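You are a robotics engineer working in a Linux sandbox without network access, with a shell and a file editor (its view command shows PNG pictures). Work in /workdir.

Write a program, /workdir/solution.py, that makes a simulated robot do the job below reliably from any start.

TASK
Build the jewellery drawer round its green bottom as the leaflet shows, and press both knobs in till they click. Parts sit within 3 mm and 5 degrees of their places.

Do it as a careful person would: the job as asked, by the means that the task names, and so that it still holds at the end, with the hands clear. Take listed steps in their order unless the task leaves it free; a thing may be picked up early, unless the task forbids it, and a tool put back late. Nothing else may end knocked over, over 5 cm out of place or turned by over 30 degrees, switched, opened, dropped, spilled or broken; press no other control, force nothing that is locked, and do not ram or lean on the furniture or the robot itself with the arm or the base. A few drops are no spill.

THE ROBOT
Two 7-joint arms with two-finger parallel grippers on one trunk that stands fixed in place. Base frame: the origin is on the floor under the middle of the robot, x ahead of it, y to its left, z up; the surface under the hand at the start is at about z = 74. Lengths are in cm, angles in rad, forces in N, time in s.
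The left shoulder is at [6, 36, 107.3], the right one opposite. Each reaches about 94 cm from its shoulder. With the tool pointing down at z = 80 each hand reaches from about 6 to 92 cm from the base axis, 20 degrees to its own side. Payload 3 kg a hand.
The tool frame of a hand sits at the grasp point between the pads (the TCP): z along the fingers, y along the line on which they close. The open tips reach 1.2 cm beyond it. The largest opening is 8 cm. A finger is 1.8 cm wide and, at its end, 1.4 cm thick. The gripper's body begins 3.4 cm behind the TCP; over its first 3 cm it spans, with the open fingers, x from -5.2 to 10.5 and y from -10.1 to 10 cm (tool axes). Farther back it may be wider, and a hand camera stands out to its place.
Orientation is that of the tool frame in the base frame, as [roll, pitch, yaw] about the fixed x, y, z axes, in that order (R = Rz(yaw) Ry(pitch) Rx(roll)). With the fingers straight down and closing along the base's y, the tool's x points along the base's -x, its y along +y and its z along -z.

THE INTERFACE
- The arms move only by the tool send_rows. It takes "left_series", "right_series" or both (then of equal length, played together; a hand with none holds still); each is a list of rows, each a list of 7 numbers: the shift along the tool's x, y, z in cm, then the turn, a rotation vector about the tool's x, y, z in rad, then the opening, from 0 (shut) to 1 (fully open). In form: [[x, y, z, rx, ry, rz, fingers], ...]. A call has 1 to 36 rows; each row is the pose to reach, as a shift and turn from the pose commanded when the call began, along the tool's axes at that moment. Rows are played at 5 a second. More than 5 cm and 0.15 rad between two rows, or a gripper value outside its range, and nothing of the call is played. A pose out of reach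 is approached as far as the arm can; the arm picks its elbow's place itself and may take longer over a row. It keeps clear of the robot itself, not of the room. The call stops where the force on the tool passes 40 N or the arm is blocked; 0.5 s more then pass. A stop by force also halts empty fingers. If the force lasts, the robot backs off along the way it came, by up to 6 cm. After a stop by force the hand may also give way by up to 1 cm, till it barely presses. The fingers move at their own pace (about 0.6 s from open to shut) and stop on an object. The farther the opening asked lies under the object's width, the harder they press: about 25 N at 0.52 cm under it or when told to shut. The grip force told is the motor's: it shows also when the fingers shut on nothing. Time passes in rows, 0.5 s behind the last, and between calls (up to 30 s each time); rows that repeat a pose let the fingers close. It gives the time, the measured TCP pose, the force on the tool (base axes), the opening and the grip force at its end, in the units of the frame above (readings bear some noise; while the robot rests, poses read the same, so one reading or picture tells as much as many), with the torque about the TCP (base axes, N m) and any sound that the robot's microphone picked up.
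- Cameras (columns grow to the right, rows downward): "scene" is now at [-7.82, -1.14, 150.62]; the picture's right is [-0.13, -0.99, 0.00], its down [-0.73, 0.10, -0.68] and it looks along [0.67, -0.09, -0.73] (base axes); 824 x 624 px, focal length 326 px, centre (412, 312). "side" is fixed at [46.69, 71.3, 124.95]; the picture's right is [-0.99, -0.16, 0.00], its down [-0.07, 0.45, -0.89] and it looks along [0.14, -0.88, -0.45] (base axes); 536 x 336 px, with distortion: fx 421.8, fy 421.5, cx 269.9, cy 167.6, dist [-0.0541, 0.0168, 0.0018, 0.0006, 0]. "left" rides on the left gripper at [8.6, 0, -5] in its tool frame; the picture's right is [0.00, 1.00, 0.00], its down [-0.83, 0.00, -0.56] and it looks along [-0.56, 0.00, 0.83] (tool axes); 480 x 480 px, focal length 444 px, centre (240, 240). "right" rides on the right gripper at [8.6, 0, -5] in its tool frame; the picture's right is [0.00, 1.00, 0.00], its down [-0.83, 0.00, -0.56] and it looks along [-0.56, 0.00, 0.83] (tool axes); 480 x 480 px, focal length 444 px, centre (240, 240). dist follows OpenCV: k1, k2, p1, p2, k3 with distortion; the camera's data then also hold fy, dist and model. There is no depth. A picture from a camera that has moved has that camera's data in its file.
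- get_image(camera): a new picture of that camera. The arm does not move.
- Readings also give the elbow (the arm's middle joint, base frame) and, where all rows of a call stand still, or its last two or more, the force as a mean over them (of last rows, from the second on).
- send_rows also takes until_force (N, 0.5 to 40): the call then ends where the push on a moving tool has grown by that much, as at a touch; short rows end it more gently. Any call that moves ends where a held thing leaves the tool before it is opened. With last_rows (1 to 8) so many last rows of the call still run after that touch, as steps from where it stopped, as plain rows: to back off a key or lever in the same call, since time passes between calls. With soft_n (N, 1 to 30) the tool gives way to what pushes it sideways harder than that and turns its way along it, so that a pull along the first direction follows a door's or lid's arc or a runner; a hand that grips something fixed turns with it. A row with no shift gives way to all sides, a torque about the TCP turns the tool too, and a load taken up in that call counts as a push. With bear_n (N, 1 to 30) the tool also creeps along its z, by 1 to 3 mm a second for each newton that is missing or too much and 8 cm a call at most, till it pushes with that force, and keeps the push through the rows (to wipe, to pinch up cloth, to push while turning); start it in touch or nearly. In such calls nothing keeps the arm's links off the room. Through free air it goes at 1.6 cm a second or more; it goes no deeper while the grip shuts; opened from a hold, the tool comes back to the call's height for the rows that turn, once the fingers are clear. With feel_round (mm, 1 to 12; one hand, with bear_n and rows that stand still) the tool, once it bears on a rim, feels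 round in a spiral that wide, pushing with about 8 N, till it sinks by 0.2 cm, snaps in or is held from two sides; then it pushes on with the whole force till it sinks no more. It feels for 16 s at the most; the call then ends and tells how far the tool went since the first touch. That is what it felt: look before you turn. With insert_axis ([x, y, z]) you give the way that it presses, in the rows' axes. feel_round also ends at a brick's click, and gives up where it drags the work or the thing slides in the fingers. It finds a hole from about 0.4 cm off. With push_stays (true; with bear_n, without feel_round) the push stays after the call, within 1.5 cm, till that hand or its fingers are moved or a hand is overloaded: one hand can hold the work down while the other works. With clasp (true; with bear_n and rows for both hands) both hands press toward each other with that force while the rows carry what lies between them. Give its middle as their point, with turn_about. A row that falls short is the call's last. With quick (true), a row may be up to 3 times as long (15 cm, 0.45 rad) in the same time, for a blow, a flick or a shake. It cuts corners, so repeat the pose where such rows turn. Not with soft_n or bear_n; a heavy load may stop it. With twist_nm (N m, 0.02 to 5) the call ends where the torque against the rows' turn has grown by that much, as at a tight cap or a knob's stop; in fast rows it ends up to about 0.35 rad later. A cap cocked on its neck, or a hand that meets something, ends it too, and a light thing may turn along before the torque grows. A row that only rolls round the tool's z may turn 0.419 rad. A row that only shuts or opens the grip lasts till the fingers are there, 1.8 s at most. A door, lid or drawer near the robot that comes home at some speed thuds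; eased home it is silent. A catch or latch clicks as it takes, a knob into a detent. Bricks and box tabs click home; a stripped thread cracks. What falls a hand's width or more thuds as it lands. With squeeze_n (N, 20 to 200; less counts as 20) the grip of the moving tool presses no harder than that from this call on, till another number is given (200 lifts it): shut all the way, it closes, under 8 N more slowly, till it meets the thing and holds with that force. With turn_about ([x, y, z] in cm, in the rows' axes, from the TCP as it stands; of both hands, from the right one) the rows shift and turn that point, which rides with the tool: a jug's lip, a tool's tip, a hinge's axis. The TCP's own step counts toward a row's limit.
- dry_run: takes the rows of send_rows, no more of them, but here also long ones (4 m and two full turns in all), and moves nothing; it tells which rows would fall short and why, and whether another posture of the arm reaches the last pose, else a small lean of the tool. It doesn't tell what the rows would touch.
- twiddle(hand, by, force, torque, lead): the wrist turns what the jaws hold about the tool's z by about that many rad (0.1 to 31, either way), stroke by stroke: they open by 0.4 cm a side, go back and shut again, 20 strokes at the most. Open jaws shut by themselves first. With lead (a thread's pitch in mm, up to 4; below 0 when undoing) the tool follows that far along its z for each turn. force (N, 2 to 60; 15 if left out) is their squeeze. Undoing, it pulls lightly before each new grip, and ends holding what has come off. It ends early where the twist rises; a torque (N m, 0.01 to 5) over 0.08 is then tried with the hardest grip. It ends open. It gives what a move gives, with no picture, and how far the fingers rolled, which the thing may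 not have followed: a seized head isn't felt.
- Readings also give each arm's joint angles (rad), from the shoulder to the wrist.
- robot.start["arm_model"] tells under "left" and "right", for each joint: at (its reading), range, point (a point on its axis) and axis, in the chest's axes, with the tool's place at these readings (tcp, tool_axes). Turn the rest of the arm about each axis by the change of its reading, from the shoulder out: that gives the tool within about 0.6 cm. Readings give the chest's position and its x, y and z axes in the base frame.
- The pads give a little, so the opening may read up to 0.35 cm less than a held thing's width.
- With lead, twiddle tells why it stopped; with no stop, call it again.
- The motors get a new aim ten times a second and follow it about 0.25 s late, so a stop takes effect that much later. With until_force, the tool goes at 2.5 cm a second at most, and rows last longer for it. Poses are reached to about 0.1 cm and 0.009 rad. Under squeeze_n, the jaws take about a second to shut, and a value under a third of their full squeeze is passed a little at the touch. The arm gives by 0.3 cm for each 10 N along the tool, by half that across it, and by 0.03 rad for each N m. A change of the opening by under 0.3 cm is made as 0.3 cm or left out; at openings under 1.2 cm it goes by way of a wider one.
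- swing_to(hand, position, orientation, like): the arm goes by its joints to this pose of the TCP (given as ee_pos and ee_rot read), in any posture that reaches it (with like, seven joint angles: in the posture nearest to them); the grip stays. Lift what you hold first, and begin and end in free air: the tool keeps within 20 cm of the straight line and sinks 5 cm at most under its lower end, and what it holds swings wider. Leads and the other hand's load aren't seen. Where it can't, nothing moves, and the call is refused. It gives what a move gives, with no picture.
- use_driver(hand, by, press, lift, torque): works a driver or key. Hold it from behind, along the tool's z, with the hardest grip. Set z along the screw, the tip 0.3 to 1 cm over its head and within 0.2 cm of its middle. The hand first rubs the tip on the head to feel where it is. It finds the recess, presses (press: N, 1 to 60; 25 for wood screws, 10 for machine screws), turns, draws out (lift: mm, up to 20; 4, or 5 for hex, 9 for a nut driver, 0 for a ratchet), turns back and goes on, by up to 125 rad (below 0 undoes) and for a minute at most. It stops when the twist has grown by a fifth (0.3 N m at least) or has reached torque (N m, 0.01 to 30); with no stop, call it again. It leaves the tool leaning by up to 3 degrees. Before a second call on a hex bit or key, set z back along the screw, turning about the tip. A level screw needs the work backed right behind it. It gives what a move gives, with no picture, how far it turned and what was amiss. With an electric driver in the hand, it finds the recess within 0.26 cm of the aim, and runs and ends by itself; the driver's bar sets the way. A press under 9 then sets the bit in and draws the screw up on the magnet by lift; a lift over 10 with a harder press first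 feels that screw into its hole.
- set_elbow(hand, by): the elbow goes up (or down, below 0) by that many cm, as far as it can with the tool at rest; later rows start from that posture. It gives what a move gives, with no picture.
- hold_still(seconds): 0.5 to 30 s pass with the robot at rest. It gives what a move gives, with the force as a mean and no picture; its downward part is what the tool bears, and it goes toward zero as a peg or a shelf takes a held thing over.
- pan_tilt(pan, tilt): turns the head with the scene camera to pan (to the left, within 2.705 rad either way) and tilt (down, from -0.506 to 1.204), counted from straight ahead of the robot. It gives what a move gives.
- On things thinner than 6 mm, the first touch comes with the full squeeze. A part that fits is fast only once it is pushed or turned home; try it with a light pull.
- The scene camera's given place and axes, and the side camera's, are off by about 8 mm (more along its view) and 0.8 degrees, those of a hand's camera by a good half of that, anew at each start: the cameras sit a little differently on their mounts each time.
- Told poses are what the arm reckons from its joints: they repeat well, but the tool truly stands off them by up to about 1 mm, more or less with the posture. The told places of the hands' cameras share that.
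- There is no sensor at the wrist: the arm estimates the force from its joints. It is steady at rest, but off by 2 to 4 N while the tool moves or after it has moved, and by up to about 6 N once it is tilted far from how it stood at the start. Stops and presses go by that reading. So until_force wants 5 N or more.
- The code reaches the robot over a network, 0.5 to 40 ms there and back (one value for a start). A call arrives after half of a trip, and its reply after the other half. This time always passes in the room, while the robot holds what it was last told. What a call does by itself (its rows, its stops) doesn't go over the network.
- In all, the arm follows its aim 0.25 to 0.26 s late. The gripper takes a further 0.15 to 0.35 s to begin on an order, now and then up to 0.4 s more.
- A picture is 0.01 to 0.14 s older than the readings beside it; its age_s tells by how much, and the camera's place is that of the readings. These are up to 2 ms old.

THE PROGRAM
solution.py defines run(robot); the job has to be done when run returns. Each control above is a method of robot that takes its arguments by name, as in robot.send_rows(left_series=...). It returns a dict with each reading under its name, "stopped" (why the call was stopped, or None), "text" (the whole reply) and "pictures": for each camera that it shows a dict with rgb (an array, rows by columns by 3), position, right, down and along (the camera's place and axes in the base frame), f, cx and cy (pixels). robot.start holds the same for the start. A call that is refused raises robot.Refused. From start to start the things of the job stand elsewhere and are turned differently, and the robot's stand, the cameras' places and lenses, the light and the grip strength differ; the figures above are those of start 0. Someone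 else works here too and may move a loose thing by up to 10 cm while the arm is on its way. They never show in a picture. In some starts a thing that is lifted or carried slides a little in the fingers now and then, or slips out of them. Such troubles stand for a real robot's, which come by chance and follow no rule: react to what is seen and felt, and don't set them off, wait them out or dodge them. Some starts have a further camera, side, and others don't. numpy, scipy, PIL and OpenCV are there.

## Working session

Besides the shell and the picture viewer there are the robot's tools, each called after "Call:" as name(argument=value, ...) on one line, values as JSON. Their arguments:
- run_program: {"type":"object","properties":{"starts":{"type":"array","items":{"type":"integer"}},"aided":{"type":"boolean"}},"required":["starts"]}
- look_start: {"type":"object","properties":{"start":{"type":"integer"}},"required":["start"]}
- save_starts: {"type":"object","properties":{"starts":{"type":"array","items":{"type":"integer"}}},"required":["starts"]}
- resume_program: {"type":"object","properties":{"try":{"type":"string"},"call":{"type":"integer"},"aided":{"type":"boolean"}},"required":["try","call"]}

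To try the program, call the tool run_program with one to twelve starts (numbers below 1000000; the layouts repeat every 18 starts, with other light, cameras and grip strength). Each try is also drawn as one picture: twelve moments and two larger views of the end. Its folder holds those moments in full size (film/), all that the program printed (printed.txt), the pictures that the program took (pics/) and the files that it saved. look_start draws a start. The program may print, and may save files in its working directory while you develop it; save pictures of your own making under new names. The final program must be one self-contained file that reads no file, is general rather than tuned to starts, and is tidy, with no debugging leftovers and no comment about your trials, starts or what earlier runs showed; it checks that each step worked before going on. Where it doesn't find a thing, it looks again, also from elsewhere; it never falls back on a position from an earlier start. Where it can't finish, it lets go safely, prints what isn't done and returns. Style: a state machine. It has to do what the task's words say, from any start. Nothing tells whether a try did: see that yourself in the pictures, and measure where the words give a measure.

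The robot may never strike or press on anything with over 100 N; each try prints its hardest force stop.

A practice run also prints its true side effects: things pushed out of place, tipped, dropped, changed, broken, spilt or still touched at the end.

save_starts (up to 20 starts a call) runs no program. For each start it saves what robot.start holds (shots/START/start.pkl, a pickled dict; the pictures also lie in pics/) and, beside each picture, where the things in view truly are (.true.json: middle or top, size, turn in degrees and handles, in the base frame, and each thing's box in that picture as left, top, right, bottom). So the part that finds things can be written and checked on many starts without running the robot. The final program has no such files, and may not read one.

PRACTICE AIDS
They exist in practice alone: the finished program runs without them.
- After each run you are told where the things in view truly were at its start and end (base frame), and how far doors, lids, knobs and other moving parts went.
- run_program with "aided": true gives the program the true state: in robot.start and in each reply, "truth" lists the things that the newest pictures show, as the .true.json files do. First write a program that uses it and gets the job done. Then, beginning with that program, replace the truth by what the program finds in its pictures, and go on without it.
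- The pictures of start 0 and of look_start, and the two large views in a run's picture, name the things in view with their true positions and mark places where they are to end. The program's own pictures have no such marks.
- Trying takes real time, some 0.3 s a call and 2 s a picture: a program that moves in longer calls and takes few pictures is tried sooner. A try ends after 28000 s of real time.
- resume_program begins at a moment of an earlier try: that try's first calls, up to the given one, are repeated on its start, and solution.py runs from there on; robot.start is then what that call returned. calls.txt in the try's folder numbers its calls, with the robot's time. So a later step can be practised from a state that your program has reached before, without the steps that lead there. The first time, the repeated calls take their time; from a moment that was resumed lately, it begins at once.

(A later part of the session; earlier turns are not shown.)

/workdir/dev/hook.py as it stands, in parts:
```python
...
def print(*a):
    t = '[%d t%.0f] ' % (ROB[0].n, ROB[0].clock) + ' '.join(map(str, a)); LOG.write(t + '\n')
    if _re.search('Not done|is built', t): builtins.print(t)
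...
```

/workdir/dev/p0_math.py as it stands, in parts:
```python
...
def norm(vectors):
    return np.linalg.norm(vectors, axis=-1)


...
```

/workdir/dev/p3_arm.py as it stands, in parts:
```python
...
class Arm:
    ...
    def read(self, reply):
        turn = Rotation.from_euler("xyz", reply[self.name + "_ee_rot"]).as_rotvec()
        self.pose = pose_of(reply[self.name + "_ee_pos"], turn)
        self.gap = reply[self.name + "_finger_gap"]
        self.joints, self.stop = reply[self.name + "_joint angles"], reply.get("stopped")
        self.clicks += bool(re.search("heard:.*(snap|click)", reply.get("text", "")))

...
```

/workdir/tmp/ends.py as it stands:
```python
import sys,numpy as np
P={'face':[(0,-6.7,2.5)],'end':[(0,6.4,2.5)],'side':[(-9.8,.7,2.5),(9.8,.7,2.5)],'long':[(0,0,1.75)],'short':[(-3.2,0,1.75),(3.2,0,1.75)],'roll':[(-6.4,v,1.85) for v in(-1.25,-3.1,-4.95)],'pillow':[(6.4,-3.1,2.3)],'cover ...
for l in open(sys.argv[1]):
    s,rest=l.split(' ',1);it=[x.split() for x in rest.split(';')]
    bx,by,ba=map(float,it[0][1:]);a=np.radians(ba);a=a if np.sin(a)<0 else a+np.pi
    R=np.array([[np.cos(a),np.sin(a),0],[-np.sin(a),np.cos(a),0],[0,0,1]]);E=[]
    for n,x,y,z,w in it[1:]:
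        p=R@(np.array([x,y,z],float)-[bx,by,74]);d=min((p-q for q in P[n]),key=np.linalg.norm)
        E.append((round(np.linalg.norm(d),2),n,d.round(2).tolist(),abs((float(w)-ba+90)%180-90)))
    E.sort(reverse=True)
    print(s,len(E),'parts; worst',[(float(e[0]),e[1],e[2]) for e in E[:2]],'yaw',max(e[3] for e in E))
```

```bash
cd /workdir && cat > tmp/ends2.py <<'EOF'
import sys,numpy as np,collections
exec(open('tmp/ends.py').read().split('for l in')[0])
D=collections.defaultdict(list)
for f in sys.argv[1:]:
  for l in open(f):
    s,rest=l.split(' ',1);it=[x.split() for x in rest.split(';')]
    bx,by,ba=map(float,it[0][1:]);a=np.radians(ba);a=a if np.sin(a)<0 else a+np.pi
    R=np.array([[np.cos(a),np.sin(a),0],[-np.sin(a),np.cos(a),0],[0,0,1]])
    for n,x,y,z,w in it[1:]:
        p=R@(np.array([x,y,z],float)-[bx,by,74]);k=int(np.argmin([np.linalg.norm(p-q) for q in P[n]]));D[n,P[n][k][:2]].append(p-P[n][k])
rng=np.random.default_rng(0)
for k,v in D.items():
    v=np.array(v)
    if len(v)<5: continue
    var=v.var(0,ddof=1)[:2]-2*.1**2/12-(np.radians(.29)*np.array([k[1][1],k[1][0]]))**2
    sd=np.sqrt(np.maximum(var,1e-4));s=v.mean(0)[:2]+sd*rng.standard_normal((200000,2))
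    print('%-7s %-14s n=%d mean'%(k[0],k[1],len(v)),v.mean(0).round(3),'sd(true)',sd.round(3),'P(>0.3)=%.4f'%(np.linalg.norm(s,axis=1)>.3).mean())
EOF
python3 tmp/ends2.py tmp/ends040.txt tmp/ends041.txt
python3 - <<'EOF'
import cv2,numpy as np
T=[]
for s in range(140,152):
    im=cv2.imread(f'/workdir/runs/041_start{s}/film.png')
    t=im[440:530,1050:1190];t=cv2.resize(t,None,fx=3,fy=3,interpolation=cv2.INTER_CUBIC);cv2.putText(t,str(s),(5,20),0,.7,(0,255,255),2);T.append(t)
cv2.imwrite('/workdir/tmp/a.png',np.vstack([np.hstack(T[i:i+4]) for i in range(0,12,4)]))
EOF
```

```text
face    (0, -6.7)      n=24 mean [-0.009  0.024  0.   ] sd(true) [0.01  0.038] P(>0.3)=0.0000
end     (0, 6.4)       n=24 mean [-0.037  0.07   0.   ] sd(true) [0.054 0.051] P(>0.3)=0.0000
side    (-9.8, 0.7)    n=24 mean [-0.013  0.076  0.   ] sd(true) [0.026 0.035] P(>0.3)=0.0000
short   (3.2, 0)       n=24 mean [-0.017  0.096 -0.05 ] sd(true) [0.022 0.026] P(>0.3)=0.0000
side    (9.8, 0.7)     n=24 mean [0.014 0.064 0.   ] sd(true) [0.022 0.02 ] P(>0.3)=0.0000
short   (-3.2, 0)      n=23 mean [-0.027  0.121 -0.05 ] sd(true) [0.04 0.05] P(>0.3)=0.0002
long    (0, 0)         n=24 mean [-0.043  0.094 -0.042] sd(true) [0.044 0.037] P(>0.3)=0.0000
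roll    (-6.4, -3.1)   n=24 mean [-0.051  0.072  0.05 ] sd(true) [0.01 0.01] P(>0.3)=0.0000
roll    (-6.4, -4.95)  n=24 mean [-0.043  0.038  0.05 ] sd(true) [0.01  0.051] P(>0.3)=0.0000
roll    (-6.4, -1.25)  n=24 mean [-0.053  0.047  0.05 ] sd(true) [0.032 0.045] P(>0.3)=0.0000
pillow  (6.4, -3.1)    n=24 mean [ 0.014  0.012 -0.   ] sd(true) [0.038 0.054] P(>0.3)=0.0000
cover   (0, -3.1)      n=24 mean [-0.046  0.074  0.   ] sd(true) [0.057 0.065] P(>0.3)=0.0006
pull    (-5.8, -8)     n=24 mean [-0.007 -0.046  0.   ] sd(true) [0.01  0.026] P(>0.3)=0.0000
cover   (0, 3.1)       n=24 mean [-0.059  0.077  0.   ] sd(true) [0.074 0.071] P(>0.3)=0.0046
pull    (5.8, -8)      n=24 mean [-0.007 -0.05   0.   ] sd(true) [0.01  0.033] P(>0.3)=0.0000
```

View /workdir/tmp/a.png

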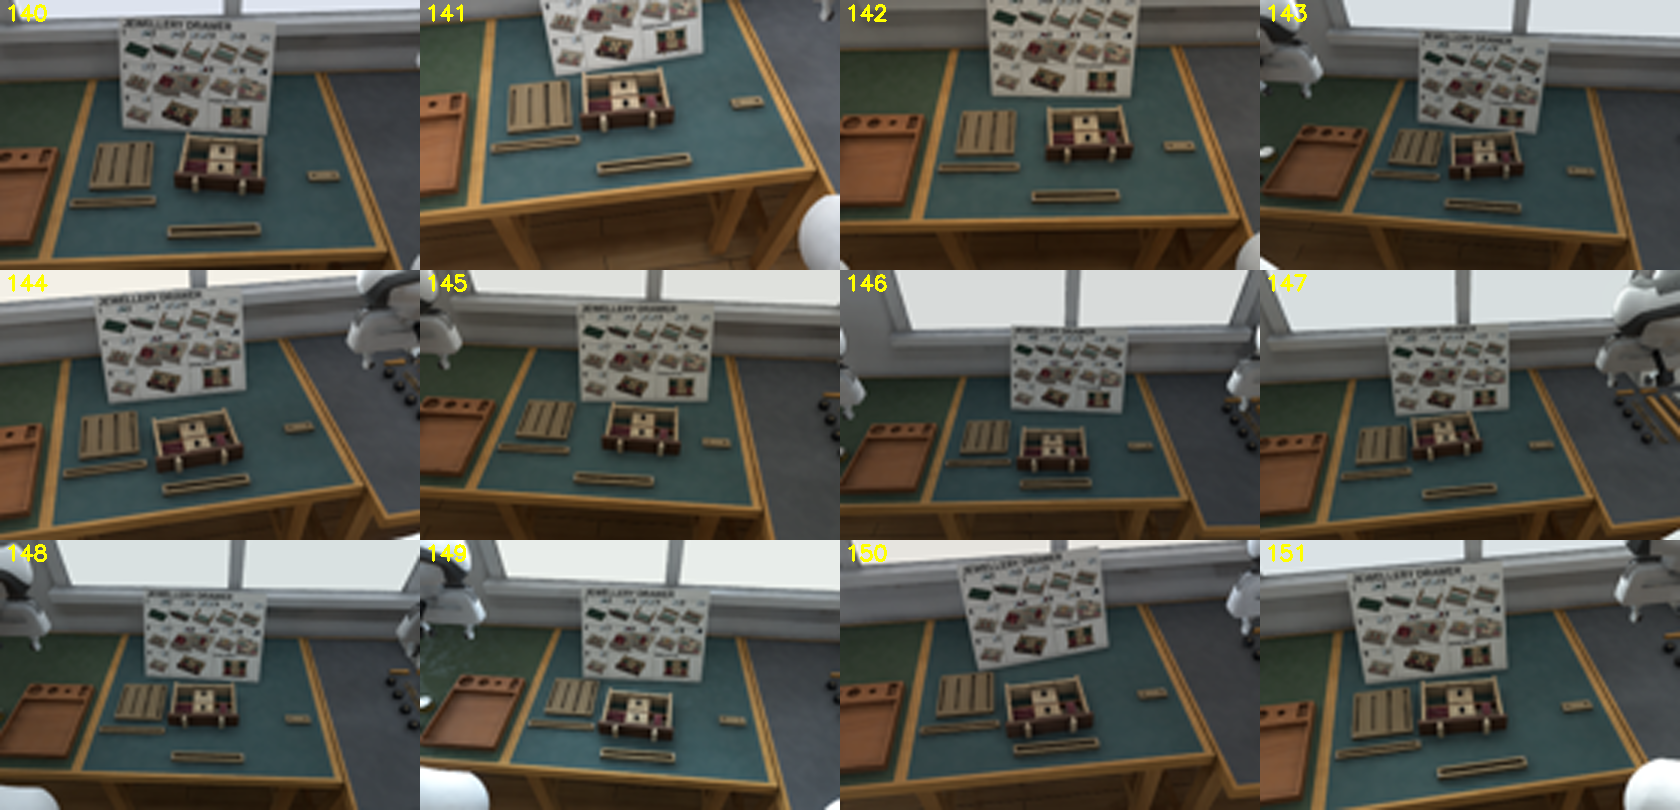

